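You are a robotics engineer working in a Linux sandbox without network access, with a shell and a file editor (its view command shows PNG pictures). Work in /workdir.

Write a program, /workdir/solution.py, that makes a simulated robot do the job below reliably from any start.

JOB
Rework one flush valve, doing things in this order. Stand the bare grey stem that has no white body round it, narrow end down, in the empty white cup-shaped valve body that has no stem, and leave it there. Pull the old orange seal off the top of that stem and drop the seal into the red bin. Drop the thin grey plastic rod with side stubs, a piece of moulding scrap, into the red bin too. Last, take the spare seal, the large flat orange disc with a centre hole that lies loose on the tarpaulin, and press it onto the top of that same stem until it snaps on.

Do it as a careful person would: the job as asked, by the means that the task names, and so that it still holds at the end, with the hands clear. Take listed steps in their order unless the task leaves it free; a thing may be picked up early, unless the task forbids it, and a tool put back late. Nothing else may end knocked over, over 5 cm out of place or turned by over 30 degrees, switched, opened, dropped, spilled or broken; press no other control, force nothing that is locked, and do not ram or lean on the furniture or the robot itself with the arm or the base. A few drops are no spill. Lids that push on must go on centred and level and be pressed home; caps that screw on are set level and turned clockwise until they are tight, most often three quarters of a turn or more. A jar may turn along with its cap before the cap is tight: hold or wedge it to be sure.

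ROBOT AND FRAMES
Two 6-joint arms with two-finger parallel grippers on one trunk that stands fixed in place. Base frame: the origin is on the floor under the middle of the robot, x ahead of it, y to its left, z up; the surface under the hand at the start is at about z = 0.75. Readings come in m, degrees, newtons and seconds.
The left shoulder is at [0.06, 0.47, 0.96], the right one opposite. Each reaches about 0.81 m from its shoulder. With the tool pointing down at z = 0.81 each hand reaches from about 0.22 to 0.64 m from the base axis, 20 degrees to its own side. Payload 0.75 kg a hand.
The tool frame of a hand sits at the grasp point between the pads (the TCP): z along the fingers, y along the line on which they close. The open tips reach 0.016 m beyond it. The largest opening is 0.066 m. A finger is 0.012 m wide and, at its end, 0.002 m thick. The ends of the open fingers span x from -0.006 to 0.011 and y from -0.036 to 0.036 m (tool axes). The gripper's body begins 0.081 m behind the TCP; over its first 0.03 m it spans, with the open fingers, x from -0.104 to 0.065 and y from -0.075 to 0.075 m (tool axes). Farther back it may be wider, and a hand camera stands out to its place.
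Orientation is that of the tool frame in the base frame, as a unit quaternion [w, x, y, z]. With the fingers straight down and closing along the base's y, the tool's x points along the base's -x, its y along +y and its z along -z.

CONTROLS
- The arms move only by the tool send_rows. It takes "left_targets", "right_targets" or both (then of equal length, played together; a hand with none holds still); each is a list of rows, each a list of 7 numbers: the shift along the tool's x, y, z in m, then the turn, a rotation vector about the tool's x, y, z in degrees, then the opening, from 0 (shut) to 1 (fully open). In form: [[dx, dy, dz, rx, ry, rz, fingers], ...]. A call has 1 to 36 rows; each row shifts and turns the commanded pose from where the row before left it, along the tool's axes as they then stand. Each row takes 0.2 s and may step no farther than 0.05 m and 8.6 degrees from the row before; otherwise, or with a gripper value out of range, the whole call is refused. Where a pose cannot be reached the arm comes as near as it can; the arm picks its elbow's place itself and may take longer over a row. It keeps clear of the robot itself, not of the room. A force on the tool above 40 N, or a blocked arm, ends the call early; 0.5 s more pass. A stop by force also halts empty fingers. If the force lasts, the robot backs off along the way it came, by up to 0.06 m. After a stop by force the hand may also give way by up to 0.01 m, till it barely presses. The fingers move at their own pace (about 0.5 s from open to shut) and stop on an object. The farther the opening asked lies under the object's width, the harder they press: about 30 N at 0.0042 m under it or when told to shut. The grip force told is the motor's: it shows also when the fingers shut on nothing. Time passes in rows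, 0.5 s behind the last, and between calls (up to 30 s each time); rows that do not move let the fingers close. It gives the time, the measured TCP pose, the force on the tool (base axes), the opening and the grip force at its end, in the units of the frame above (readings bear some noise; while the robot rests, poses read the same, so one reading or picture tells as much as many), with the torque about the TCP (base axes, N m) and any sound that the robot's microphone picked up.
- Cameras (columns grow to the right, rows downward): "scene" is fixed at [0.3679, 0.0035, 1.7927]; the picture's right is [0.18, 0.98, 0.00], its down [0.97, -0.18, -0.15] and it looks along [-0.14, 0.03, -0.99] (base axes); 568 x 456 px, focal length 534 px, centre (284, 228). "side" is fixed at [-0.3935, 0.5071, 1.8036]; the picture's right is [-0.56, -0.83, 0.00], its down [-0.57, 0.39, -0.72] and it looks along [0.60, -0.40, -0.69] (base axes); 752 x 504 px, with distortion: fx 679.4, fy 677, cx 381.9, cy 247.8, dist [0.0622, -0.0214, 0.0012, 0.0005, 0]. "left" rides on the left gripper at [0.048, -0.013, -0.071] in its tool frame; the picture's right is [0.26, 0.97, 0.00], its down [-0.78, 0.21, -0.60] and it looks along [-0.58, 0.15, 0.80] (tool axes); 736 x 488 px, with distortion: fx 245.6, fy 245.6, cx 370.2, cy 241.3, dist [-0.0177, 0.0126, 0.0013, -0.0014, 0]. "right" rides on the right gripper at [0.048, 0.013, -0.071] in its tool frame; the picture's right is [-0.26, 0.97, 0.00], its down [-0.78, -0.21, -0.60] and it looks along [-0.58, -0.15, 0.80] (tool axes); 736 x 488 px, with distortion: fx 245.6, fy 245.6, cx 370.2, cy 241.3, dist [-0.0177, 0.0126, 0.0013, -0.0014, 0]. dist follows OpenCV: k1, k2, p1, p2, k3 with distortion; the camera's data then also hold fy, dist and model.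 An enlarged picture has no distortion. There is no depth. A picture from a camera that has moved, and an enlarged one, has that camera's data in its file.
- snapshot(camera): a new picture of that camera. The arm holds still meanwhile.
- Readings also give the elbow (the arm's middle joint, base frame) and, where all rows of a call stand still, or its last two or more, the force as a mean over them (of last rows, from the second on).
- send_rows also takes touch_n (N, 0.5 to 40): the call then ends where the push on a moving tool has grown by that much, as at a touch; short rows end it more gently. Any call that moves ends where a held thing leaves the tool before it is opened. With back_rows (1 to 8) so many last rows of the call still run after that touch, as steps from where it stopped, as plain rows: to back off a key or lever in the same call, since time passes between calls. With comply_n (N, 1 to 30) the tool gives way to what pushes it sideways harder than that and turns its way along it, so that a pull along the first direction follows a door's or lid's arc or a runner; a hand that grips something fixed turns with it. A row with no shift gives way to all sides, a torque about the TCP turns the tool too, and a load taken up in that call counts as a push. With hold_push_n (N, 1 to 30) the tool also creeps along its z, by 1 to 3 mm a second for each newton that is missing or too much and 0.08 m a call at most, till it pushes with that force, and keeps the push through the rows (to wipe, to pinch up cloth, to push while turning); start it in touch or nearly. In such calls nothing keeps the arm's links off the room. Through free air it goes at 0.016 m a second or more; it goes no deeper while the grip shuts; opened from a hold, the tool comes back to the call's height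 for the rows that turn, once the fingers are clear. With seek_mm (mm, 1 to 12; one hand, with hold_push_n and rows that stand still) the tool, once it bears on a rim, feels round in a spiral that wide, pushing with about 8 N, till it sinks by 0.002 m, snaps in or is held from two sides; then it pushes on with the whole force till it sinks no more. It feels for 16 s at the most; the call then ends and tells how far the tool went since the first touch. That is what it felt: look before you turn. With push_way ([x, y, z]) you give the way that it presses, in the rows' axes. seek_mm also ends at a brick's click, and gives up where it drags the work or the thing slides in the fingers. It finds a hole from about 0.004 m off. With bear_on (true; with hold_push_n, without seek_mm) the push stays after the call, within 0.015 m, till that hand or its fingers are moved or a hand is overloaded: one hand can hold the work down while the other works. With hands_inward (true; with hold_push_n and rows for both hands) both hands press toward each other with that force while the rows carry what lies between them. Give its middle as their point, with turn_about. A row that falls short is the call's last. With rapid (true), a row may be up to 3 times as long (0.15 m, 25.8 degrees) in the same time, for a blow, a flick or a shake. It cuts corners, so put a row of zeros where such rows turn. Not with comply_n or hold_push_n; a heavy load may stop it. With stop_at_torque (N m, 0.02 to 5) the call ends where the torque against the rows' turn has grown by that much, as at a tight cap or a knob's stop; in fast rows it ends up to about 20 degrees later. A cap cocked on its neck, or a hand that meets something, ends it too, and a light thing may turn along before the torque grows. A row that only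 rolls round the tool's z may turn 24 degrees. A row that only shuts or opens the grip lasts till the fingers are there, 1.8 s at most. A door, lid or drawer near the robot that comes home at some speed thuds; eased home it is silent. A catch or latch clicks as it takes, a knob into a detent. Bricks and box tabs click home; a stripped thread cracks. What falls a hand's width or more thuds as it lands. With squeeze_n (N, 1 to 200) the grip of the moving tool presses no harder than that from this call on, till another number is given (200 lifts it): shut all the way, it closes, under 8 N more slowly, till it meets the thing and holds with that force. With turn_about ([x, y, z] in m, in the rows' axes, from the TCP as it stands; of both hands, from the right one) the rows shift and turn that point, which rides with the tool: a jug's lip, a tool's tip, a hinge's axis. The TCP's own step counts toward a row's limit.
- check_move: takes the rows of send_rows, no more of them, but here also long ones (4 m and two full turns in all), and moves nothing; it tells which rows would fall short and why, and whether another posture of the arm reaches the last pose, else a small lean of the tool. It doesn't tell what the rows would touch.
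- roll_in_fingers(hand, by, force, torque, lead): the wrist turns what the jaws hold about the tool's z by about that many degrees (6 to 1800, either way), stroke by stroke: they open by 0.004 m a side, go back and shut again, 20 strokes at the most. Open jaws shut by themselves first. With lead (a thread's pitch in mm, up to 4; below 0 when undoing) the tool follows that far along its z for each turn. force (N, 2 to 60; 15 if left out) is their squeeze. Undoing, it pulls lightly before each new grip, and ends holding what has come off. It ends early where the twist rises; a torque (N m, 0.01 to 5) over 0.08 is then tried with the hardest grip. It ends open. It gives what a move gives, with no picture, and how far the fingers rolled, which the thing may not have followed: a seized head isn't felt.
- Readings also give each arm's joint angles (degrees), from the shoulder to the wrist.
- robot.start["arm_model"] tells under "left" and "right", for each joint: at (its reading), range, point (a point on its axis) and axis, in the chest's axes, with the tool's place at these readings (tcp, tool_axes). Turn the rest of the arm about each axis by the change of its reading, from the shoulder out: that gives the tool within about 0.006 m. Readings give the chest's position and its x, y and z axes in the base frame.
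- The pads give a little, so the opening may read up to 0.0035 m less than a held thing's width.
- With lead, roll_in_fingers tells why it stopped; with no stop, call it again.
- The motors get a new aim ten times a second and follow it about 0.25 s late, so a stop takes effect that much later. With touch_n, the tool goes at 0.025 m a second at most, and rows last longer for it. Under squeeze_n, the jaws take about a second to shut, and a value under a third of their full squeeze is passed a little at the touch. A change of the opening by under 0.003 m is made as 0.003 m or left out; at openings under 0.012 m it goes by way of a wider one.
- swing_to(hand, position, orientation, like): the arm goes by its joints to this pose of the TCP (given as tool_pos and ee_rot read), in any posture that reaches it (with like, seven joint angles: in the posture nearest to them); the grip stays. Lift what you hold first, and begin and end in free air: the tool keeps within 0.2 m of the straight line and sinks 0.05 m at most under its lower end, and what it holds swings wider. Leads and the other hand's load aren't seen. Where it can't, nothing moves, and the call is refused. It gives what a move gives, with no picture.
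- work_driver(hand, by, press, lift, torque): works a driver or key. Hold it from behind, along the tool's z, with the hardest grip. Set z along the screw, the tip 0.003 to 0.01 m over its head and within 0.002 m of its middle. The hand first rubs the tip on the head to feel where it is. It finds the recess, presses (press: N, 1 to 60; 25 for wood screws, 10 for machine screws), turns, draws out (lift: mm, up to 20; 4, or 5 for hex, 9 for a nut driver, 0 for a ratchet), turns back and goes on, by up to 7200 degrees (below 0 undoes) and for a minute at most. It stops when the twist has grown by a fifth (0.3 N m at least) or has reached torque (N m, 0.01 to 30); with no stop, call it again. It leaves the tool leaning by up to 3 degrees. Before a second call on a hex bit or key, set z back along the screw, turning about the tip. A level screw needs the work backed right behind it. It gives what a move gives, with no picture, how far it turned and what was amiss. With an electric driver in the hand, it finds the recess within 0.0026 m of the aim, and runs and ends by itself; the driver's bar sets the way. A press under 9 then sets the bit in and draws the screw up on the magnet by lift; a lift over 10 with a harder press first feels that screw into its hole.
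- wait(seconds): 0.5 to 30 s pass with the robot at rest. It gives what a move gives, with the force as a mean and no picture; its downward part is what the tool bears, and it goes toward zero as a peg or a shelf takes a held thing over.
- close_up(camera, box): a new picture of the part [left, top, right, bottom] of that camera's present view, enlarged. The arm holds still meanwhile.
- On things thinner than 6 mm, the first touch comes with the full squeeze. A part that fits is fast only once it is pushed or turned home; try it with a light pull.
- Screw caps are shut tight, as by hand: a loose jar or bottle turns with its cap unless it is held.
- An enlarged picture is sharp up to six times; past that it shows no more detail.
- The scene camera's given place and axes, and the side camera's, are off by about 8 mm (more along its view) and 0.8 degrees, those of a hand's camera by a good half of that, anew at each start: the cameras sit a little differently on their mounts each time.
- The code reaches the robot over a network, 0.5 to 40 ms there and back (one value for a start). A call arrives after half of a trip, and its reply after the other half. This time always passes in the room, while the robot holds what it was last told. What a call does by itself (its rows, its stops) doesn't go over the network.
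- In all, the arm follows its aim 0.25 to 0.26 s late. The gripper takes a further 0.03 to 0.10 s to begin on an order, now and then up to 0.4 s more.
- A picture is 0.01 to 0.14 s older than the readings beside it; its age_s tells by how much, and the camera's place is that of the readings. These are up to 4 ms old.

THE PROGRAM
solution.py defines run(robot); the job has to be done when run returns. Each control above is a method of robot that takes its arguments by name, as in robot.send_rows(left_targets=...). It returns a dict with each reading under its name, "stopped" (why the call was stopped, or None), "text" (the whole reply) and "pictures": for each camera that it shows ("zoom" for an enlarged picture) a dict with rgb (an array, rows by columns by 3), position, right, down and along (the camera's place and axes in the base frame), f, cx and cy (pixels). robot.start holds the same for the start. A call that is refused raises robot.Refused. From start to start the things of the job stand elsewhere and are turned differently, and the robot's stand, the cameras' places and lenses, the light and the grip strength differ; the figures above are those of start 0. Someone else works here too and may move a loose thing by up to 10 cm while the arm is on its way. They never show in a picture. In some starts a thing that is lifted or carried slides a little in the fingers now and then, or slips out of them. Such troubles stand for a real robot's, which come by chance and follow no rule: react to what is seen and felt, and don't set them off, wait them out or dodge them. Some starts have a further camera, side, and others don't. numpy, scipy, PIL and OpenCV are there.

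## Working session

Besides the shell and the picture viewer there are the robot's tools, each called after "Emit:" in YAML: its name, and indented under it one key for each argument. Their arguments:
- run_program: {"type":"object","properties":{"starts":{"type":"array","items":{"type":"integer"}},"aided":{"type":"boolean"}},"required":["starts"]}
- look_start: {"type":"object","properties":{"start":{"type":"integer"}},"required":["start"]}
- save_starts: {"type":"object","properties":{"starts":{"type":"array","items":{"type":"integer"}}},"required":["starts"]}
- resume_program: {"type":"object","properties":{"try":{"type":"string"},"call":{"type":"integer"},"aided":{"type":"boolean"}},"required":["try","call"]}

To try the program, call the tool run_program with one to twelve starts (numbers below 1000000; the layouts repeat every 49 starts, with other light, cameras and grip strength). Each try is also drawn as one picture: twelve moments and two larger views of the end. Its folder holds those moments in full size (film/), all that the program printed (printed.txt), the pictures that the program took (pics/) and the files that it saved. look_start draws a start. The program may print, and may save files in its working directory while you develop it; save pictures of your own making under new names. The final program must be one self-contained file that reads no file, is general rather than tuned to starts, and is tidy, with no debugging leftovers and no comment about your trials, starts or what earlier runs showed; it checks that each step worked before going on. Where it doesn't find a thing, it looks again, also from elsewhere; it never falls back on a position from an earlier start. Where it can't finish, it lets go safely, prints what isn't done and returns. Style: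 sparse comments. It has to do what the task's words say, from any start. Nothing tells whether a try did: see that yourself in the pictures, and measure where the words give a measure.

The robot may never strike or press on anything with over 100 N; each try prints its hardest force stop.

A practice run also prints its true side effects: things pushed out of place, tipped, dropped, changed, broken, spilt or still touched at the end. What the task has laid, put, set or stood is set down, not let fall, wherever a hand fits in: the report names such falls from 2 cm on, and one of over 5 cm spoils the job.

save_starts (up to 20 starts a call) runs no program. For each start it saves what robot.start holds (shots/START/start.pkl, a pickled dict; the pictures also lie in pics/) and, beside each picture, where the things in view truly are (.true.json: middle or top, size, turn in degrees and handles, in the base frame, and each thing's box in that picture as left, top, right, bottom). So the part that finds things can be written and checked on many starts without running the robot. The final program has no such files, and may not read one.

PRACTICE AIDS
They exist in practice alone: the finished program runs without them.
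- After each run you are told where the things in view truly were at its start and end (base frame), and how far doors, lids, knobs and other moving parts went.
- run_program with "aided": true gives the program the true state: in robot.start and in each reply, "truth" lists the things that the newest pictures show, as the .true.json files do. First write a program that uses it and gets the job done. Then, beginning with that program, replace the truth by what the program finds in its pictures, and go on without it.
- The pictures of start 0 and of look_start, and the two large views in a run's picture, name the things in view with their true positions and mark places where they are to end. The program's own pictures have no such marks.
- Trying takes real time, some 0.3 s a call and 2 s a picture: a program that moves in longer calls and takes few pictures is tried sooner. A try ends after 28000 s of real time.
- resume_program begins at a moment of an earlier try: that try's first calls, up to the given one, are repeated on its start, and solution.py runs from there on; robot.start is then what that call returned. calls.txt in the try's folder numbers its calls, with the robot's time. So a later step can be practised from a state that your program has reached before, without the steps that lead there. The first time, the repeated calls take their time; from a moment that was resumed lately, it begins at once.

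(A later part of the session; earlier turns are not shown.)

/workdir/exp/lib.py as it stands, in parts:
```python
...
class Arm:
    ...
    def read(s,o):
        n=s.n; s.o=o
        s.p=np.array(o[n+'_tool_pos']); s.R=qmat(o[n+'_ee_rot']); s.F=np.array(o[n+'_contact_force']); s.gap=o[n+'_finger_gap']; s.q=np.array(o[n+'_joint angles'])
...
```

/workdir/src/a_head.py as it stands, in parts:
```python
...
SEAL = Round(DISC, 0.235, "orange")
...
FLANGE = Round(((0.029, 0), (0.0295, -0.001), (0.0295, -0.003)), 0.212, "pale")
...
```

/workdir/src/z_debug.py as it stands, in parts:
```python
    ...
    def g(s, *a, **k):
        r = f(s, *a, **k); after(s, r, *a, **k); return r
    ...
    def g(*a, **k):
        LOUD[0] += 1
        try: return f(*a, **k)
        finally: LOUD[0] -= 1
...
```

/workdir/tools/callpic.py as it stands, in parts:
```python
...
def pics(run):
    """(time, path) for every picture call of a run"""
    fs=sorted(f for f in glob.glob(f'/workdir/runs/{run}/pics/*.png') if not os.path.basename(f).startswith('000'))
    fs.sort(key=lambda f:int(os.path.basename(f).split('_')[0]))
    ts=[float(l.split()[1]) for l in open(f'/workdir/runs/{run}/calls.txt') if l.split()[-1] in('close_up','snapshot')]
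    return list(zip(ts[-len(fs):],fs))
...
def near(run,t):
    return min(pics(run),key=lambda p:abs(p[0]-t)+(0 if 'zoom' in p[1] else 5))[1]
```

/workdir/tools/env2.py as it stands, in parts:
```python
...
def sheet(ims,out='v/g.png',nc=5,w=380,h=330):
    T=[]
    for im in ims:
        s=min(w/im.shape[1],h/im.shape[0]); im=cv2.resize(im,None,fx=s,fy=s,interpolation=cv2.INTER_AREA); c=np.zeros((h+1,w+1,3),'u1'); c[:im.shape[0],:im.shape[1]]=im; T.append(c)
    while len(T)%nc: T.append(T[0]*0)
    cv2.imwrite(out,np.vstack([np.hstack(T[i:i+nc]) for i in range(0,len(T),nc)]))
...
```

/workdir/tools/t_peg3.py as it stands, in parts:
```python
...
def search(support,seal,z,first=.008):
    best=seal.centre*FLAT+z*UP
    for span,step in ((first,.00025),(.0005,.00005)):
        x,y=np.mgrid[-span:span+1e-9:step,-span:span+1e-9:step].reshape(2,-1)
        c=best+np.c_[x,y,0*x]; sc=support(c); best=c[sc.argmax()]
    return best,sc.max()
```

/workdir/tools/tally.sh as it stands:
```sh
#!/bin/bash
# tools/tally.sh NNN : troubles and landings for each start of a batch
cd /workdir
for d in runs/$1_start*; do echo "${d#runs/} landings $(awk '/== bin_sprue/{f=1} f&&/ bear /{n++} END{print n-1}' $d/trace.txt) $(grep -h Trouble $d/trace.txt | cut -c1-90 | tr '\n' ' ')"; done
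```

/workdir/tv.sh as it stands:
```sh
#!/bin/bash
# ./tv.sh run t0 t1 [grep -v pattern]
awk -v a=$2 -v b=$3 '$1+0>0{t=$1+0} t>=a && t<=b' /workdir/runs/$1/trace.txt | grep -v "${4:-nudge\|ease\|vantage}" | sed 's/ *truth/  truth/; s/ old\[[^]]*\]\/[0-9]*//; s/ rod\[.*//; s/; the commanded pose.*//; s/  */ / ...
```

```bash
cd /workdir && ./tv.sh 074_start1231 281 380 "nudge\|ease" | head -50; cat runs/074_start1231/printed.txt | tail -8 | cut -c1-400; ls runs/074_start1231/film
```

```text
 281.2 L glance spare[0.4945 0.2149 0.752 ]
 281.2 L grasp clear 0.030 cost 0.00 gap 0.066 z [ 0. 0. -1.] y [0.5062 0.8624 0. ] entry [ 0. 0. 274.]
 291.1 L track [0.4971 0.2134 0.886 ] err [-1.9 0.8 -3.9] off [ 2.7 0. -2.5] F [-17.8 10.1 -1.9]
 291.1 L locate SPARE [0.5033 0.1979 0.7522] d [ 8.8 -17. 0.2] n [-1. 1.3] fit 1.00
 295.1 L track [0.5059 0.1963 0.8262] err [-0. 0.7 -0.7] off [ 3.8 -2.4 -2.2] F [-16.2 10. 2.1]
 295.1 L locate SPARE [0.5007 0.1978 0.7519] d [-2.6 -0. -0.4] n [-0.7 -0.2] fit 1.00
 297.5 L track [0.5033 0.1963 0.7959] err [-0. 0.7 0.2] off [-1.1 1.4 -7.1] F [ 5.3 -2.1 5.2]
 297.5 L locate SPARE [0.5005 0.1989 0.7522] d [-0.2 1. 0.3] n [-0.1 0.1] fit 1.00
 299.7 L track [0.5031 0.1974 0.7822] err [-0.6 0.2 -0.7] off [ 3.5 -0.3 -2.9] F [-15. 9.4 4.4]
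 305.4 L bear at [-1.1 -0.3 0.6] free 4.8 F [-15.4 8.4 11.6] off [ 2.8 4.5 -10.1]
 311.1 L fingers 0 0.0559 [0.5005 0.1997 0.7672] F [ 1.1 -0.5 0.5]
 314.4 L track [0.5005 0.1997 0.7972] err [-1.2 1.5 -3.4] off [ 7.9 -0.7 17.4] F [ 3. -1.7 -8.2]
 324.8 L track [0.4971 0.2134 1.04 ] err [-0.6 0.9 9.6] off [ 2.7 0.2 -5.8] F [ 3.5 -2.6 7.6]
 326.3 L locate SEAL [0.4658 0.2319 1.0639] d [ 0.2 0.9 -0. ] n [-0.7 0.4] fit 0.92
 326.3 L vantage [52. 30. 95.]
 328.0 L locate FLANGE [0.3474 0.2136 0.9627] d [-1. -2.7 -0.5] n [-0. -1.6] fit 0.90
 328.0 L locate SEAL [0.3977 0.2412 1.0381] d [ -4.2 -5.6 -12.9] n [ 6.1 10. ] fit 0.89
 328.0 L vantage [52. 30. 50.]
 329.2 TEXT call 374 heard: thud
 329.2 TEXT call 374 stopped in row 1 (left hand): the held thing left the tool
Trouble: the left arm was stopped: stopped in row 1 (left hand): the held thing left the tool
 330.9 L fingers 1 0.066 [0.4005 0.2466 1.0659] F [-8.6 4.9 -7.1]
 330.9 L recovered at call 375 load None
 344.4 L glance spareNone
Trouble: the spare can't be found.
 345.8 L fingers 1 0.066 [0.2952 0.5517 1.1691] F [-7.6 -5.1 -9.3]
 345.8 L recovered at call 389 load None
 361.0 L glance spareNone
Trouble: the spare can't be found.
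 363.3 L fingers 1 0.066 [0.3048 0.4347 1.1491] F [-4.8 -0.3 -4.7]
 363.3 L recovered at call 405 load None
 376.2 L glance spareNone
Trouble: the spare can't be found.
 378.5 L fingers 1 0.066 [0.3049 0.4349 1.1499] F [-0.8 1. 2.5]
 378.5 L recovered at call 419 load None
Trouble: the spare can't be found.
Trouble: the spare can't be found.
Trouble: the spare can't be found.
Trouble: the spare can't be found.
Trouble: the spare can't be found.
Trouble: the spare can't be found.
Not done: pressing the spare seal on.
Not done: pressing the spare seal on.
00_0s.png
01_35s.png
02_66s.png
03_100s.png
04_141s.png
05_204s.png
06_254s.png
07_331s.png
08_361s.png
09_416s.png
10_465s.png
11_504s.png
```

View /workdir/runs/074_start1231/film.png

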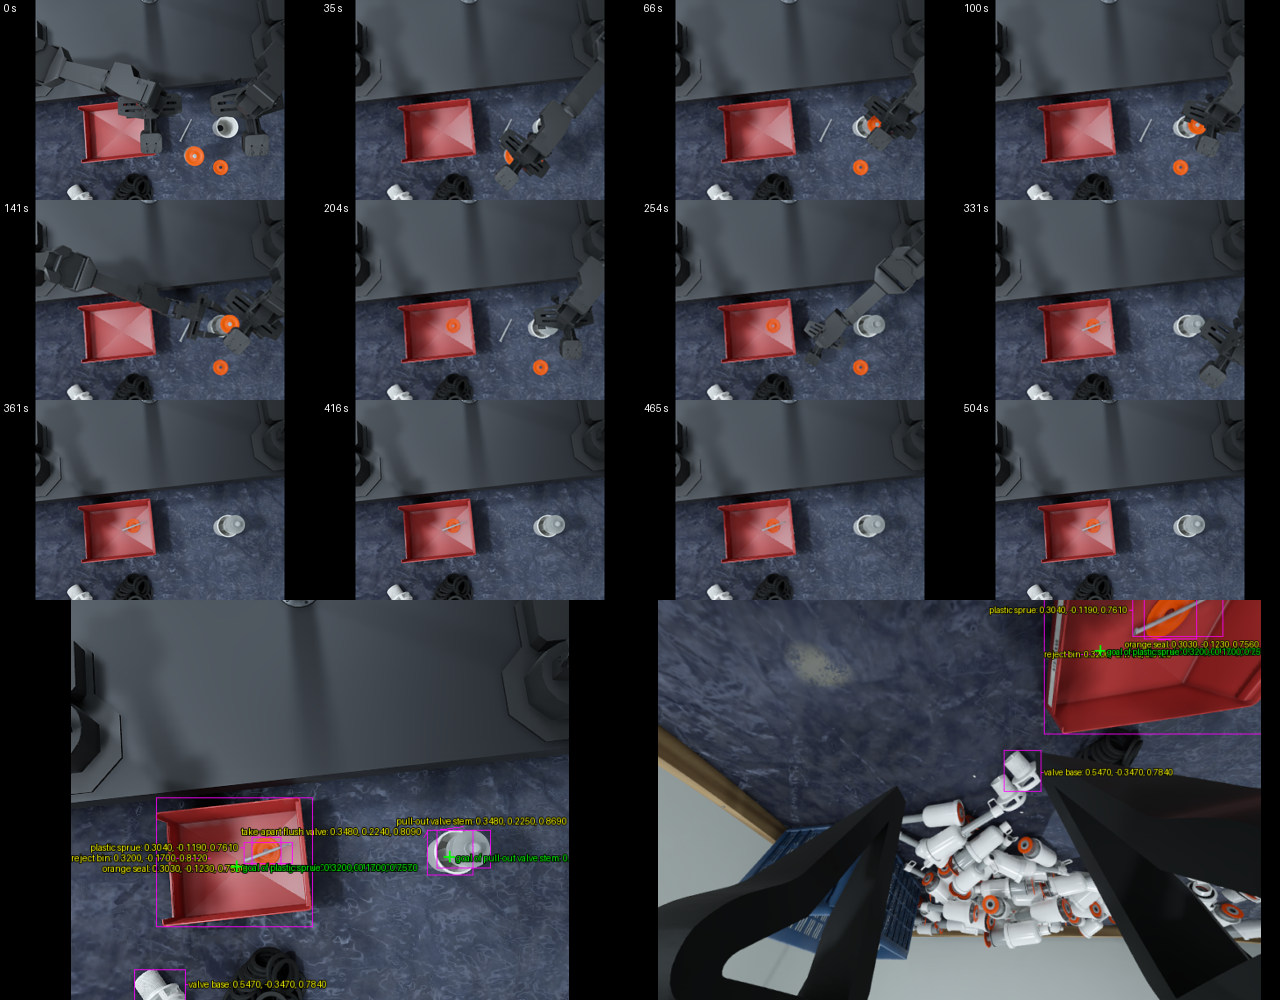

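```bash
cd /workdir && python3 - <<E
from tools.env2 import *
from tools.callpic import pics
P=[(t,f) for t,f in pics('074_start1231') if 325<t<346]
print([(t,os.path.basename(f)) for t,f in P])
sheet([cv2.imread(f) for t,f in P],'v/g.png',nc=3,w=600,h=400)
E
ls runs/074_start1231/ | grep -v state; tail -5 runs/074_start1231/calls.txt
```

```text
[(326.3, '405_zoom.png'), (328.1, '407_zoom.png'), (328.1, '408_zoom.png'), (332.6, '413_scene.png'), (332.8, '414_side.png'), (335.2, '416_left.png'), (336.8, '418_left.png'), (339.3, '420_left.png'), (341.5, '422_left.png'), (344.4, '424_left.png')]
calls.txt
film
film.png
pics
printed.txt
solution.py
trace.txt
530 497.9 s snapshot
531 500.2 s send_rows
532 500.2 s snapshot
533 501.8 s send_rows
534 503.5 s send_rows
```

View /workdir/v/g.png

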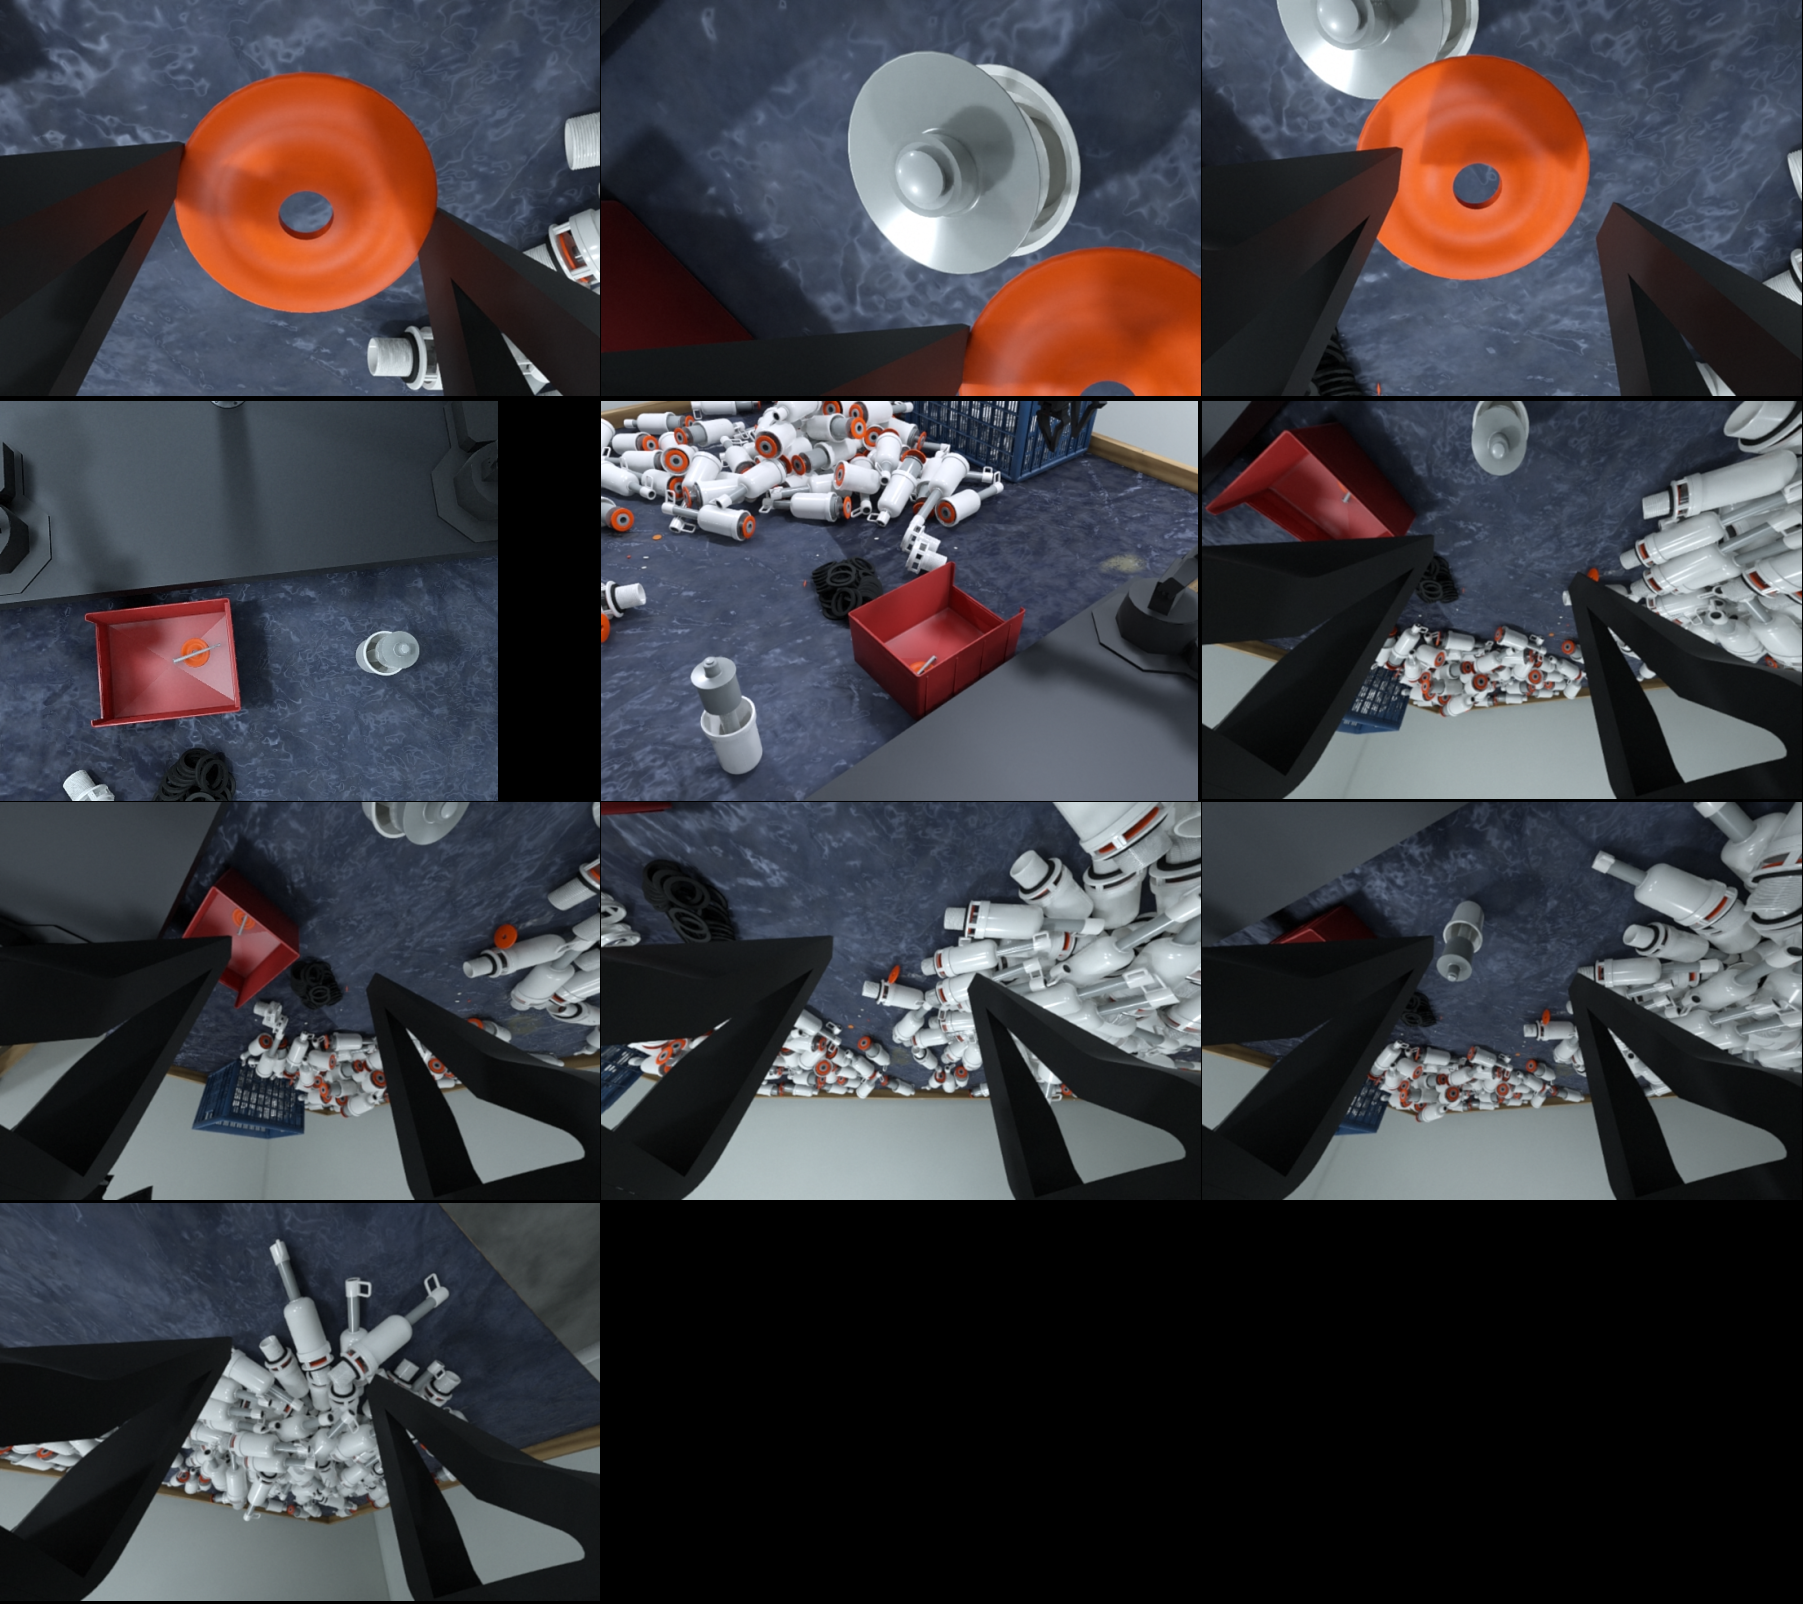

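```bash
cd /workdir && ./tv.sh 074_start1241 375 645 "nudge\|ease\|vantage" | cut -c1-130 | head -120
```

```text
 381.2 L bear at [-0.4 0.1 0.7] free 4.6 F [-12.3 5.7 10.9] off [ -4.2 11.2 -26.2]
 386.5 L fingers 0 0.0563 [0.5982 0.1978 0.7666] F [-0.7 -1. -0.1]
 389.9 L track [0.5982 0.1978 0.7966] err [ 0.2 0.5 -1.3] off [5.6 7.1 8.7] F [-0.7 -1.5 -8.2]
 400.2 L track [0.5551 0.2819 1.04 ] err [0.3 1.8 0.8] off [-1. -2.2 7.3] F [ 2.1 -2. -8.2]
 401.5 L locate SEAL [0.5321 0.2965 1.0691] d [-0.9 -2.1 -2.2] n [ 0.2 -1.6] fit 0.83
 403.5 TEXT call 451 heard: thud
 403.5 TEXT call 451 stopped in row 4 (left hand): the held thing left the tool
Trouble: the left arm was stopped: stopped in row 4 (left hand): the held thing left the tool
 406.0 L fingers 1 0.0658 [0.5076 0.2742 1.0868] F [-4.2 1.4 -4.2]
 406.0 L recovered at call 453 load None
 408.3 L glance spare[0.4984 0.2954 0.752 ]
 408.3 L grasp clear 0.002 cost 0.35 gap 0.066 z [ 0.0325 0.0809 -0.9962] y [-0.9278 0.373 0. ] entry [ 0. 0. 273.4]
 408.3 L grasp clear 0.028 cost 0.81 gap 0.066 z [-0.0311 -0.2569 -0.9659] y [-0.9928 0.1201 0. ] entry [ 0. 0. 274.]
 419.7 L track [0.5258 0.2869 0.886 ] err [ 0.9 1. -0.8] off [-2.2 -0.1 -9.9] F [2.4 0.7 6.2]
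 419.7 L locate SPARE [0.5184 0.2893 0.7508] d [-7. 6.5 -1.2] n [-0.7 0.3] fit 1.00
 424.3 L track [0.5189 0.2934 0.8248] err [ 0.5 0.4 -0.8] off [-2.7 1.9 -9. ] F [ 2. -1.6 4.9]
 424.3 L locate SPARE [0.5182 0.288 0.7502] d [-0.2 -1.3 -0.6] n [ 0.2 -0.3] fit 1.00
 426.6 L track [0.5187 0.2921 0.7942] err [-0.3 -0.9 0.2] off [-3.7 1.3 -9.5] F [2.6 0.6 5.1]
 426.6 L locate SPARE [0.5185 0.2874 0.7503] d [ 0.3 -0.5 0.1] n [ 0.3 -0.1] fit 1.00
 430.4 L track [0.519 0.2915 0.7803] err [ 0.6 -0.3 -2.4] off [ 0.6 2.7 -4.1] F [-1.5 0.1 2.6]
 436.6 L bear at [0.1 0.8 0.2] free 5.3 F [ 0.7 2. 11.1] off [ -4.3 0.3 -12.2]
 441.1 L fingers 0 0.0563 [0.5173 0.2924 0.7647] F [11.8 -2.8 0.2]
 444.2 L track [0.5173 0.2924 0.7727] err [-1.5 0.4 -0.9] off [ 7.3 -0.6 14.2] F [-1.1 0.3 -9.7]
 449.6 L track [0.5673 0.2924 0.7727] err [ 0. -0.8 -0.2] off [ 0.3 3.4 -5.5] F [-18.8 3.6 3.4]
 454.9 L bear at [0.8 1.1 0.2] free 4 F [-8.5 4.3 9.9] off [ -4.2 -1.5 -12.5]
 459.6 L fingers 1.0 0.066 [0.5638 0.2916 0.7649] F [-12.3 2.9 1.5]
 463.0 L track [0.5638 0.2916 0.7949] err [-0.7 0.3 -0.8] off [ 5.4 -0.4 17.5] F [ 3.8 -0.7 -9. ]
 471.4 L track [0.5423 0.3357 1.04 ] err [0.5 0.6 0.7] off [-1. 1.4 15.9] F [ 1.4 -0.7 -7. ]
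 471.4 L grasp clear 0.031 cost 0.10 gap 0.066 z [ 0.0868 -0.0075 -0.9962] y [0.0863 0.9963 0. ] entry [-25. 43.3 273.4]
 480.8 L track [0.5703 0.2984 0.8866] err [-0.8 -0.7 -0.2] off [ 0. -0.2 -9.4] F [-1.9 1.5 4.6]
 480.8 L locate SPARE [0.5679 0.2895 0.7525] d [-7.4 6.7 0.5] n [1.3 0.2] fit 1.00
 485.4 L track [0.5721 0.2891 0.8271] err [ 0.7 -0. 0.8] off [ -1.4 0.4 -10. ] F [ 1. -0.2 5.2]
 485.4 L locate SPARE [0.5665 0.2888 0.7519] d [-1.4 -0.7 -0.6] n [-0.5 -0.2] fit 1.00
 487.7 L track [0.5707 0.2884 0.7965] err [-0.7 0.8 -0.3] off [ -1. 0.3 -10.5] F [0.1 0.1 5. ]
 487.7 L locate SPARE [0.5659 0.2889 0.7518] d [-0.6 0.1 -0.1] n [-0.2 0.1] fit 1.00
 489.2 L track [0.5701 0.2885 0.7824] err [ 0.2 -0.4 -0.3] off [ -2.8 1.3 -10.4] F [ 4.4 -0.2 5.5]
 495.3 L bear at [ 0.1 -0.5 0.3] free 6.1 F [-12.2 3.8 15.1] off [ -0.9 4.2 -16. ]
 499.8 L fingers 0 0.0559 [0.5689 0.2894 0.7668] F [-3.7 1.8 0.5]
 503.2 L track [0.5689 0.2894 0.7968] err [0.9 1. 0.8] off [ 6.7 -2. 17. ] F [ 7.2 -2.7 -8. ]
 511.4 L track [0.5545 0.3257 1.04 ] err [0.5 0.4 6.5] off [ 0. 1.5 10.5] F [-5. 1.6 -8.3]
 512.5 L locate SEAL [0.5284 0.3335 1.0643] d [-0. 1. -0.3] n [-1.4 0.4] fit 0.91
 514.8 TEXT call 570 heard: thud
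 514.8 TEXT call 570 stopped in row 5 (left hand): the held thing left the tool
Trouble: the left arm was stopped: stopped in row 5 (left hand): the held thing left the tool
 516.5 L fingers 1 0.066 [0.5056 0.274 1.0768] F [-11. 5.5 -8.6]
 516.5 L recovered at call 571 load None
 521.0 L glance spare[0.5259 0.3084 0.752 ]
 521.0 L grasp clear 0.026 cost 0.40 gap 0.066 z [ 0.0061 0.0869 -0.9962] y [-0.9976 0.0697 0. ] entry [ 0. 0. 273.4]
 533.0 L track [0.526 0.3137 0.8866] err [ 0.6 -0.1 -1.2] off [-2.2 1.1 -6.8] F [-2.4 0.5 3.2]
 533.0 L locate SPARE [0.5159 0.3151 0.7528] d [-9.8 5.6 0.8] n [-0.7 0.4] fit 1.00
 537.2 L track [0.5162 0.3193 0.8274] err [0.9 0.3 0.7] off [-1.9 4. -8.2] F [ 1.7 -1.7 6. ]
 537.2 L locate SPARE [0.5154 0.3137 0.7522] d [-0.5 -1.4 -0.6] n [ 0.2 -0.2] fit 1.00
 539.7 L track [0.5157 0.3179 0.7968] err [-0.5 0.1 0.8] off [-2.4 1.4 -7.6] F [-0.3 0.2 5.3]
 539.7 L locate SPARE [0.5156 0.3131 0.7519] d [ 0.2 -0.6 -0.3] n [-0.1 -0.1] fit 1.00
 541.3 L track [0.5159 0.3173 0.7825] err [-0. -0.4 0.1] off [-3.2 1.6 -8.2] F [ 3. -0.3 5.7]
 546.5 L bear at [ 0.1 -0.3 0.4] free 5.7 F [-4. 0.6 11.7] off [ -3.2 3.5 -11.6]
 550.3 L fingers 0 0.0561 [0.5143 0.3175 0.7669] F [ 8.5 -3.3 3.5]
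 553.8 L track [0.5143 0.3175 0.7969] err [-0.3 -0.1 -0.3] off [ 6.2 -1.3 15.9] F [-0.6 0.5 -8.5]
 564.1 L track [0.526 0.3137 1.04 ] err [-0.1 1.3 8.2] off [ 1.1 -0. -7. ] F [-3.8 0.9 2.7]
 565.4 L locate SEAL [0.501 0.3188 1.0614] d [-1.8 -0.3 -0.2] n [ 1.1 -1. ] fit 0.95
 570.2 L locate FLANGE [0.4495 0.2106 0.9635] d [-5.5 -1.7 1.2] n [ 0.1 -2.3] fit 0.80
 570.2 L locate SEAL [0.4918 0.2457 1.0618] d [ 0.1 -0. -0. ] n [-0.7 2.5] fit 0.96
 575.1 L track [0.4956 0.2432 1.0286] err [-0.8 0.3 -0.7] off [1.1 0. 2.4] F [-11.8 7.8 -7.7]
 575.1 L locate FLANGE [0.4494 0.2136 0.9632] d [-0.1 3. -0.3] n [0. 0.4] fit 0.75
 578.3 L track [0.4734 0.2109 1.0204] err [ 0.2 -1.3 -0.1] off [-1.3 1.6 13. ] F [ 20.1 -12.9 5.4]
 578.3 L locate FLANGE [0.451 0.213 0.9625] d [ 1.6 -0.5 -0.7] n [0. 0.] fit 0.51
 580.2 L track [0.4545 0.2107 1.0112] err [-0.7 0.1 0.9] off [-1.7 0.4 11. ] F [ 17.4 -11. 4.2]
 580.2 L locate SEAL [0.4498 0.2135 0.9969] d [ 0. 0. -0.] n [0.1 0.1] fit 0.95
 peg [ 0.5 -0.1 -9.7]
 582.0 L track [0.4537 0.211 1.0087] err [-0.2 0.2 0.5] off [-1.5 0.3 9.1] F [ 16.5 -11.1 4.9]
 582.0 L locate SEAL [0.4496 0.2139 0.994 ] d [-0. 0. 0.] n [-0.2 0.1] fit 0.95
 peg [ 0.9 -0. -6.7]
 593.4 L bear at [ 0.3 -0.2 -0.6] free 4.9 F [-3.4 1.7 11.2] off [ 0.5 1.1 -15.8]
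 593.4 L locate SEAL [0.4503 0.214 0.9889] d [0. 0. 0.] n [-0.7 0.6] fit 0.96
 peg [-0.1 0.4 -2.2]
 603.3 L track [0.4544 0.2112 1.0105] err [-0.5 0.5 1.4] off [-0.5 1.6 5.9] F [ 1.8 -2. -3.3]
 603.3 L locate SEAL [0.4498 0.2145 0.9968] d [-0. -0. 0.] n [-0.2 0.1] fit 0.96
 peg [ 1.1 -1. -10.1]
 605.8 L track [0.4549 0.2109 1.008 ] err [-0.3 0.2 0.5] off [ 0. 1. -0.4] F [-3.1 2.9 -2.2]
 605.8 L locate SEAL [0.4506 0.2139 0.9934] d [ 0. 0. -0.] n [-0.3 0.3] fit 0.95
 peg [ 0.2 -0.3 -6.7]
 612.0 L bear at [ 1.2 -0.1 -0.2] free 4 F [ 7.8 -4.3 15.7] off [ -1.5 0.1 -11.7]
 612.0 L locate SEAL [0.452 0.2138 0.9887] d [-0. 0. -0.] n [-0.1 -0.4] fit 0.95
 peg [-1. 0.3 -2.2]
 615.2 L track [0.4543 0.2112 1.0103] err [ 0.2 -0.7 -0.7] off [1.3 0.6 3.1] F [-0.3 -1.4 -0.3]
 615.2 L locate SEAL [0.4504 0.2134 0.9945] d [-0. -0. -0.] n [ 0.8 -0.6] fit 0.94
 peg [ 0.7 0. -8.1]
 619.2 L track [0.4544 0.211 1.0078] err [-0.4 0.6 -1.1] off [-0.8 0.6 14.4] F [ 6.4 -4.1 -4.9]
 619.2 L locate SEAL [0.45 0.2144 0.9915] d [-0. 0. -0.] n [ 0.2 -0.2] fit 0.94
 peg [ 0.9 -0.7 -5.1]
 631.3 L bear at [ 1.6 -1.2 -2.9] free 4 F [ 4.9 -3.3 12.8] off [ -0.7 1.6 -11.9]
 631.3 L locate SEAL [0.4521 0.2128 0.9858] d [-0. 0. 0.] n [-0.7 0.2] fit 0.96
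 sunk
 632.9 TEXT call 714 heard: snap
 635.2 L fingers 1 0.066 [0.4541 0.2109 0.9992] F [-5.3 3.1 1.7]
 635.2 L locate SEAL [0.4509 0.2141 0.9843] d [0.7 0.5 0.2] n [0. 0.] fit 0.67
 639.5 L track [0.4524 0.212 1.0341] err [ 0.9 -0.5 -0.6] off [-0.1 -0.9 8.5] F [-4. 3. -6.8]
 639.5 L let go
 641.0 L locate SEAL [0.4512 0.2144 0.9848] d [ 0.1 1.3 -0.8] n [-0.1 1.8] fit 1.00
 641.0 L locate CUP [0.4518 0.2142 0.869 ] d [ 0.7 -0.2 1.2] n [0. 0.] fit 0.55
== fit_spare done at call 726, 641 s
Done.
```

```bash
cd /workdir && python3 - <<E
from tools.env2 import *
from tools.callpic import pics,near
r='074_start1241'
sheet([cv2.imread(near(r,t)) for t in (401.5,512.5,565.4)],'v/g.png',nc=3,w=600,h=450)
E
./tv.sh 074_start1241 344 382 "nudge\|ease\|vantage" | cut -c1-130
for f in $(grep -l "held thing left" runs/0[5-7]*/trace.txt); do echo "$f: $(grep -c 'Trouble.*held thing left' $f) $(grep 'TEXT.*held thing left' $f | awk '{printf "%s ", $1}') $(tail -1 $f | cut -c1-30)"; done
```

```text
 355.3 L track [0.5865 0.2274 0.8875] err [-1.1 0.5 -1.8] off [ 0.3 3.3 -18.4] F [-20.4 9.2 -1. ]
 355.3 L locate SPARE [0.5993 0.1975 0.751 ] d [-5.2 0.7 -1. ] n [-0.8 0.2] fit 1.00
 360.3 L track [0.5999 0.196 0.8265] err [-0.3 0. 0.4] off [ -0.6 5.6 -19.5] F [-20.7 10.5 3.4]
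 360.3 L locate SPARE [0.6 0.1982 0.75 ] d [ 0.7 0.7 -0.9] n [-0.1 0.1] fit 1.00
 363.0 L track [0.6006 0.1966 0.7956] err [-0.1 -1. 0.2] off [ -4.6 9.2 -24. ] F [ 3.9 -1.1 5.3]
 363.0 L locate SPARE [0.5994 0.1988 0.7501] d [-0.6 0.5 0.1] n [-0.2 0.5] fit 0.99
 371.3 L track [0.6 0.1972 0.7816] err [0.4 0. 1.2] off [4. 4.7 5.6] F [-1.7 1.3 -7.4]
 381.2 L bear at [-0.4 0.1 0.7] free 4.6 F [-12.3 5.7 10.9] off [ -4.2 11.2 -26.2]
runs/064_start1199/trace.txt: 2 453.0 597.7  Not done: pressing the spare s
runs/065_start1207/trace.txt: 1 352.4  Done.
runs/065_start1208/trace.txt: 1 357.3  Done.
runs/074_start1231/trace.txt: 1 329.2  Not done: pressing the spare s
runs/074_start1236/trace.txt: 2 719.5 1024.8  Not done: pressing the spare s
runs/074_start1241/trace.txt: 2 403.5 514.8  Done.
```

View /workdir/v/g.png

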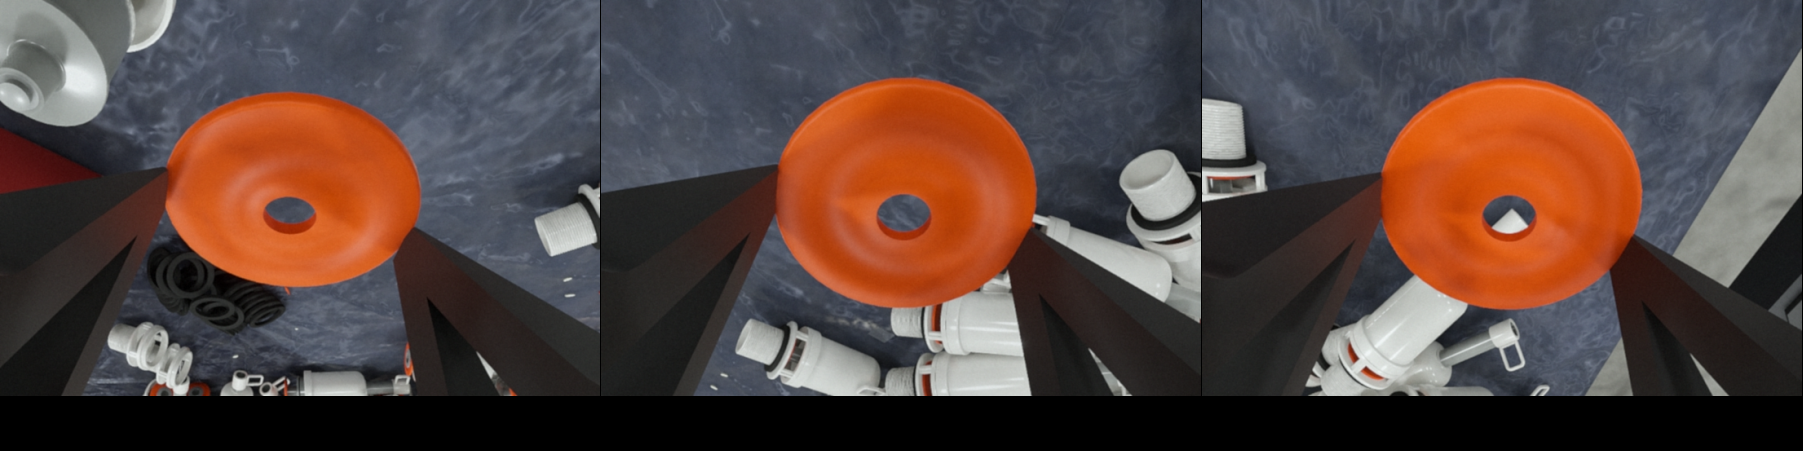

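```bash
cd /workdir && grep -A3 "== bin_sprue" runs/074_start1241/trace.txt | cut -c1-200; python3 - <<'E'
import glob,re,numpy as np
rows=[]
for f in sorted(glob.glob('runs/0[4-7]*/trace.txt')):
    L=open(f).read().split('\n')
    if not any('== bin_sprue' in l for l in L): continue
    i=[k for k,l in enumerate(L) if '== bin_sprue' in l][0]
    L=L[i:]
    g=None
    for k,l in enumerate(L):
        if ' grasp clear' in l:
            z=np.array(re.search(r' z \[([^\]]*)\]',l).group(1).split(),float); g=np.degrees(np.arccos(-z[2]))
        if ' fingers 0 ' in l and g is not None:
            t=float(l.split()[0]); gap=float(l.split()[4])
            # following
            first=None; end=None
            for m in L[k+1:]:
                if 'locate SEAL' in m and first is None and 'NONE' not in m:
                    first=re.search(r' d \[([^\]]*)\]',m).group(1).split()
                if 'held thing left' in m: end=('FELL',float(m.split()[0])-t); break
                if 'Trouble' in m: end=(m[:50],0); break
                if 'snap' in m: end=('snap',float(m.split()[0])-t); break
                if ' fingers 1' in m: end=('open',float(m.split()[0])-t); break
            rows.append((round(g),f.split('/')[1],gap,first,end))
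import collections
c=collections.defaultdict(collections.Counter)
for g,r,gap,first,end in rows:
    c[g][end[0][:20] if end else None]+=1
for g in sorted(c): print(g,dict(c[g]))
for r in rows:
    if r[4] and r[4][0] not in('snap','open') or (r[0]>=15 and r[4][0]!='open'): print(r)
E
```

```text
== bin_sprue done at call 384, 344 s
 343.5 L glance spare[0.5801 0.2078 0.752 ]
 343.5 L grasp clear 0.020 cost 0.61 gap 0.066 z [ 0.0816 -0.2456 -0.9659] y [0.949  0.3153 0.    ] entry [-50.   86.6 272.5]
 355.3 L track [0.5865 0.2274 0.8875] err [-1.1  0.5 -1.8] off [  0.3   3.3 -18.4] F [-20.4   9.2  -1. ]
0 {'snap': 17, 'Trouble: the peg is ': 1, 'Trouble: the stem ha': 1, 'open': 2, 'FELL': 3, 'Trouble: nothing was': 1}
5 {'snap': 43, 'Trouble: the spare s': 2, 'FELL': 5, 'open': 4}
10 {'snap': 16, 'FELL': 3}
15 {'Trouble: the peg is ': 2, 'open': 9, 'snap': 1, 'FELL': 1}
20 {'Trouble: the peg is ': 2}
25 {'Trouble: the peg is ': 2}
35 {'open': 1}
(5, '043_start1093', 0.0558, ['0.8', '1.2', '-0.4'], ('Trouble: the spare seal does not snap on.', 0))
(0, '043_start1103', 0.0561, ['0.', '0.8', '-0.2'], ('Trouble: the peg is not seen under the seal.', 0))
(10, '045_start1131', 0.0559, None, ('FELL', 3.2999999999999545))
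(10, '045_start1131', 0.0558, None, ('FELL', 5.2000000000000455))
(0, '045_start1133', 0.0559, ['0.1', '1.3', '0.5'], ('Trouble: the stem has moved.', 0))
(25, '045_start1133', 0.0565, ['-1.3', '1.4', '0.5'], ('Trouble: the peg is not seen under the seal.', 0))
(15, '045_start1135', 0.0564, ['-2.8', '0.8', '0.4'], ('Trouble: the peg is not seen under the seal.', 0))
(15, '045_start1143', 0.0562, ['-0.', '0.9', '0.2'], ('Trouble: the peg is not seen under the seal.', 0))
(20, '045_start1150', 0.0556, ['2.', '-3.3', '0.5'], ('Trouble: the peg is not seen under the seal.', 0))
(20, '045_start1154', 0.0556, ['-2.2', '0.7', '2.5'], ('Trouble: the peg is not seen under the seal.', 0))
(0, '045_start1161', 0.056, ['-0.3', '0.1', '0.4'], ('FELL', 20.80000000000001))
(25, '045_start1161', 0.0563, ['-0.6', '-3.3', '0.1'], ('Trouble: the peg is not seen under the seal.', 0))
(5, '064_start1199', 0.0561, ['2.1', '1.6', '-0.8'], ('FELL', 15.699999999999989))
(5, '064_start1199', 0.0558, ['-0.7', '-0.1', '-0.2'], ('FELL', 24.800000000000068))
(5, '065_start1207', 0.0559, None, ('FELL', 3.7999999999999545))
(10, '065_start1208', 0.0565, ['-1.2', '1.4', '-0.2'], ('FELL', 21.100000000000023))
(15, '072_start1213', 0.0565, ['0.3', '0.7', '0.4'], ('snap', 53.0))
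(0, '074_start1231', 0.0559, ['0.2', '0.9', '-0.'], ('FELL', 18.099999999999966))
(5, '074_start1236', 0.0562, ['-2.', '1.5', '-0.4'], ('Trouble: the spare seal does not snap on.', 0))
(5, '074_start1236', 0.0559, None, ('FELL', 16.299999999999955))
(0, '074_start1236', 0.0564, ['1.4', '-1.', '-0.3'], ('FELL', 105.59999999999991))
(0, '074_start1236', 0.0559, ['-1.5', '-2.4', '1.1'], ('Trouble: nothing was felt under the hand.', 0))
(15, '074_start1241', 0.0563, ['-0.9', '-2.1', '-2.2'], ('FELL', 17.0))
(5, '074_start1241', 0.0559, ['-0.', '1.', '-0.3'], ('FELL', 14.999999999999943))
```

```bash
cd /workdir && python3 - <<'E'
import glob,re,numpy as np
seen=set()
for f in sorted(glob.glob('runs/*/trace.txt')):
    L=open(f).read().split('\n')
    for k,l in enumerate(L):
        if 'TEXT' in l and 'held thing left' in l:
            key=(f.split('/')[1].split('_')[1],l.split()[0])
            if key in seen: continue
            seen.add(key)
            step=[m.split()[1] for m in L[:k] if m.startswith('==')]
            at=next((m for m in L[k:] if ' fingers 1' in m),'')
            at=re.search(r'\[([^\]]*)\]',at).group(1) if at else ''
            gl=next((m[m.index('glance'):] for m in L[k:] if 'glance' in m and ('spare' in m or 'old' in m or 'sprue' in m)),'')
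            fl=[re.search(r'\[([^\]]*)\]',m).group(1) for m in L[:k] if 'locate FLANGE [' in m]
            print(f.split('/')[1],l.split()[0],step[-1:] ,'| hand',at,'| valve',fl[-1][:13] if fl else '', '|',gl[:40],'|',L[-2][:20])
E
tools/tally.sh 065 | cut -c1-200;  tools/tally.sh 064 | cut -c1-200
```

```text
030_start1000 321.7 ['bin_sprue'] | hand 0.3551 0.3546 1.1189 | valve 0.3983 0.1706 |  | Not done: pressing t
030_start983 327.5 ['bin_sprue'] | hand 0.3107 0.4324 1.144  | valve 0.3487 0.2193 | glance spare[0.2918 0.4298 0.752 ] | Not done: pressing t
032_start983 667.1 [] | hand 0.3145 0.3634 1.0425 | valve 0.347  0.222  | glance spare[0.4037 0.3731 0.752 ] | Done.
032_start983 827.8 [] | hand 0.3254 0.3577 1.1165 | valve 0.3516 0.2213 | glance spare[0.3232 0.3305 0.752 ] | Done.
033_start983 70.8 ['prepare'] | hand 0.4231 0.3986 1.0713 | valve  | glance spare[0.3952 0.4062 0.752 ] | CARRY 9 26s [-1.3  0
036_start983 537.7 [] | hand 0.3862 0.1957 1.078  | valve 0.3455 0.2221 | glance spare[0.4166 0.517  0.752 ] | Done.
038_start983 367.9 [] | hand 0.3321 0.3034 1.0815 | valve  | glance spare[0.2689 0.3789 0.752 ] | Not done: pressing t
039_start983 392.0 [] | hand 0.3454 0.2217 1.0635 | valve 0.3468 0.2222 | glance spare[0.3391 0.2232 0.985 ] | Not done: pressing t
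041_start983 532.1 [] | hand 0.3662 0.1865 1.0678 | valve 0.3484 0.2215 | glance spare[0.3948 0.0998 0.752 ] | Not done: pressing t
045_start1131 317.4 ['bin_sprue'] | hand 0.4928 0.2456 1.0496 | valve 0.3632 0.2792 | glance spare[0.4897 0.2451 0.752 ] | Done.
045_start1131 368.1 ['bin_sprue'] | hand 0.4908 0.2468 1.0437 | valve 0.3632 0.2792 | glance spare[0.4794 0.2532 0.752 ] | Done.
045_start1133 372.8 ['bin_sprue'] | hand 0.3972 0.2211 1.0786 | valve 0.351  0.208  | glance spare[0.4081 0.232  0.752 ] | Not done: pressing t
045_start1150 478.3 ['bin_sprue'] | hand 0.3527 0.3569 1.1247 | valve 0.4403 0.2096 | glance spare[0.3571 0.1176 0.752 ] | Done.
045_start1161 397.2 ['bin_sprue'] | hand 0.3788 0.1963 1.0553 | valve 0.345  0.2112 | glance spare[0.3788 0.0063 0.752 ] | Done.
045_start1161 528.6 ['bin_sprue'] | hand 0.3044 0.4354 1.1458 | valve 0.3486 0.2164 | glance spare[0.3211 0.4287 0.752 ] | Done.
064_start1199 453.0 ['bin_sprue'] | hand 0.5048 0.2978 1.08   | valve 0.4508 0.2152 | glance spare[0.567  0.1573 0.752 ] | Not done: pressing t
064_start1199 597.7 ['bin_sprue'] | hand 0.4291 0.2536 1.0728 | valve 0.4431 0.209  | glance spareNone | Not done: pressing t
065_start1207 352.4 ['bin_sprue'] | hand 0.4845 0.2437 1.044  | valve 0.3552 0.2233 | glance spare[0.502  0.2109 0.752 ] | Done.
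065_start1208 357.3 ['bin_sprue'] | hand 0.4459 0.2209 1.0822 | valve 0.4026 0.2094 | glance spare[0.6292 0.2252 0.752 ] | Done.
074_start1231 329.2 ['bin_sprue'] | hand 0.4005 0.2466 1.0659 | valve 0.3474 0.2136 | glance spareNone | Not done: pressing t
074_start1236 719.5 ['bin_sprue'] | hand 0.4702 0.2621 1.0764 | valve 0.3479 0.2165 | glance spare[0.4368 0.2655 0.752 ] | Not done: pressing t
074_start1236 1024.8 ['bin_sprue'] | hand 0.3498 0.2169 1.062  | valve 0.3462 0.2153 | glance spare[0.3462 0.2153 0.986 ] | Not done: pressing t
074_start1241 403.5 ['bin_sprue'] | hand 0.5076 0.2742 1.0868 | valve 0.455  0.2123 | glance spare[0.4984 0.2954 0.752 ] | Done.
074_start1241 514.8 ['bin_sprue'] | hand 0.5056 0.274  1.0768 | valve 0.455  0.2123 | glance spare[0.5259 0.3084 0.752 ] | Done.
065_start1196 landings 6 
065_start1197 landings 12 
065_start1198 landings 3 
065_start1200 landings 16 
065_start1202 landings 7 
065_start1204 landings 5 
065_start1205 landings 10 
065_start1206 landings 2 
065_start1207 landings 10 Trouble: the left arm was stopped: stopped in row 1 (left hand): the held thing left the t 
065_start1208 landings 7 Trouble: the left arm was stopped: stopped in row 12 (left hand): the held thing left the  Trouble: the spare seal was upside down. 
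065_start1209 landings 2 
065_start1211 landings 1 
064_start1182 landings 3 Trouble: the cup is not where it was. Trouble: the cup is not where it was. Trouble: the cup is not where it was. Trouble: the cup is not where it was. Trouble: the cup is not
064_start1183 landings 4 
064_start1186 landings 4 
064_start1187 landings 1 
064_start1188 landings 3 Trouble: there is no room to take the spare. 
064_start1190 landings 1 
064_start1192 landings 10 
064_start1193 landings 3 
064_start1194 landings 1 
064_start1199 landings 5 Trouble: the left arm was stopped: stopped in row 4 (left hand): the held thing left the t Trouble: the left arm was stopped: stopped in row 2 (left hand): the held thing left
064_start1203 landings 4 
064_start1210 landings 2 Trouble: the stem is not where it was. 
```

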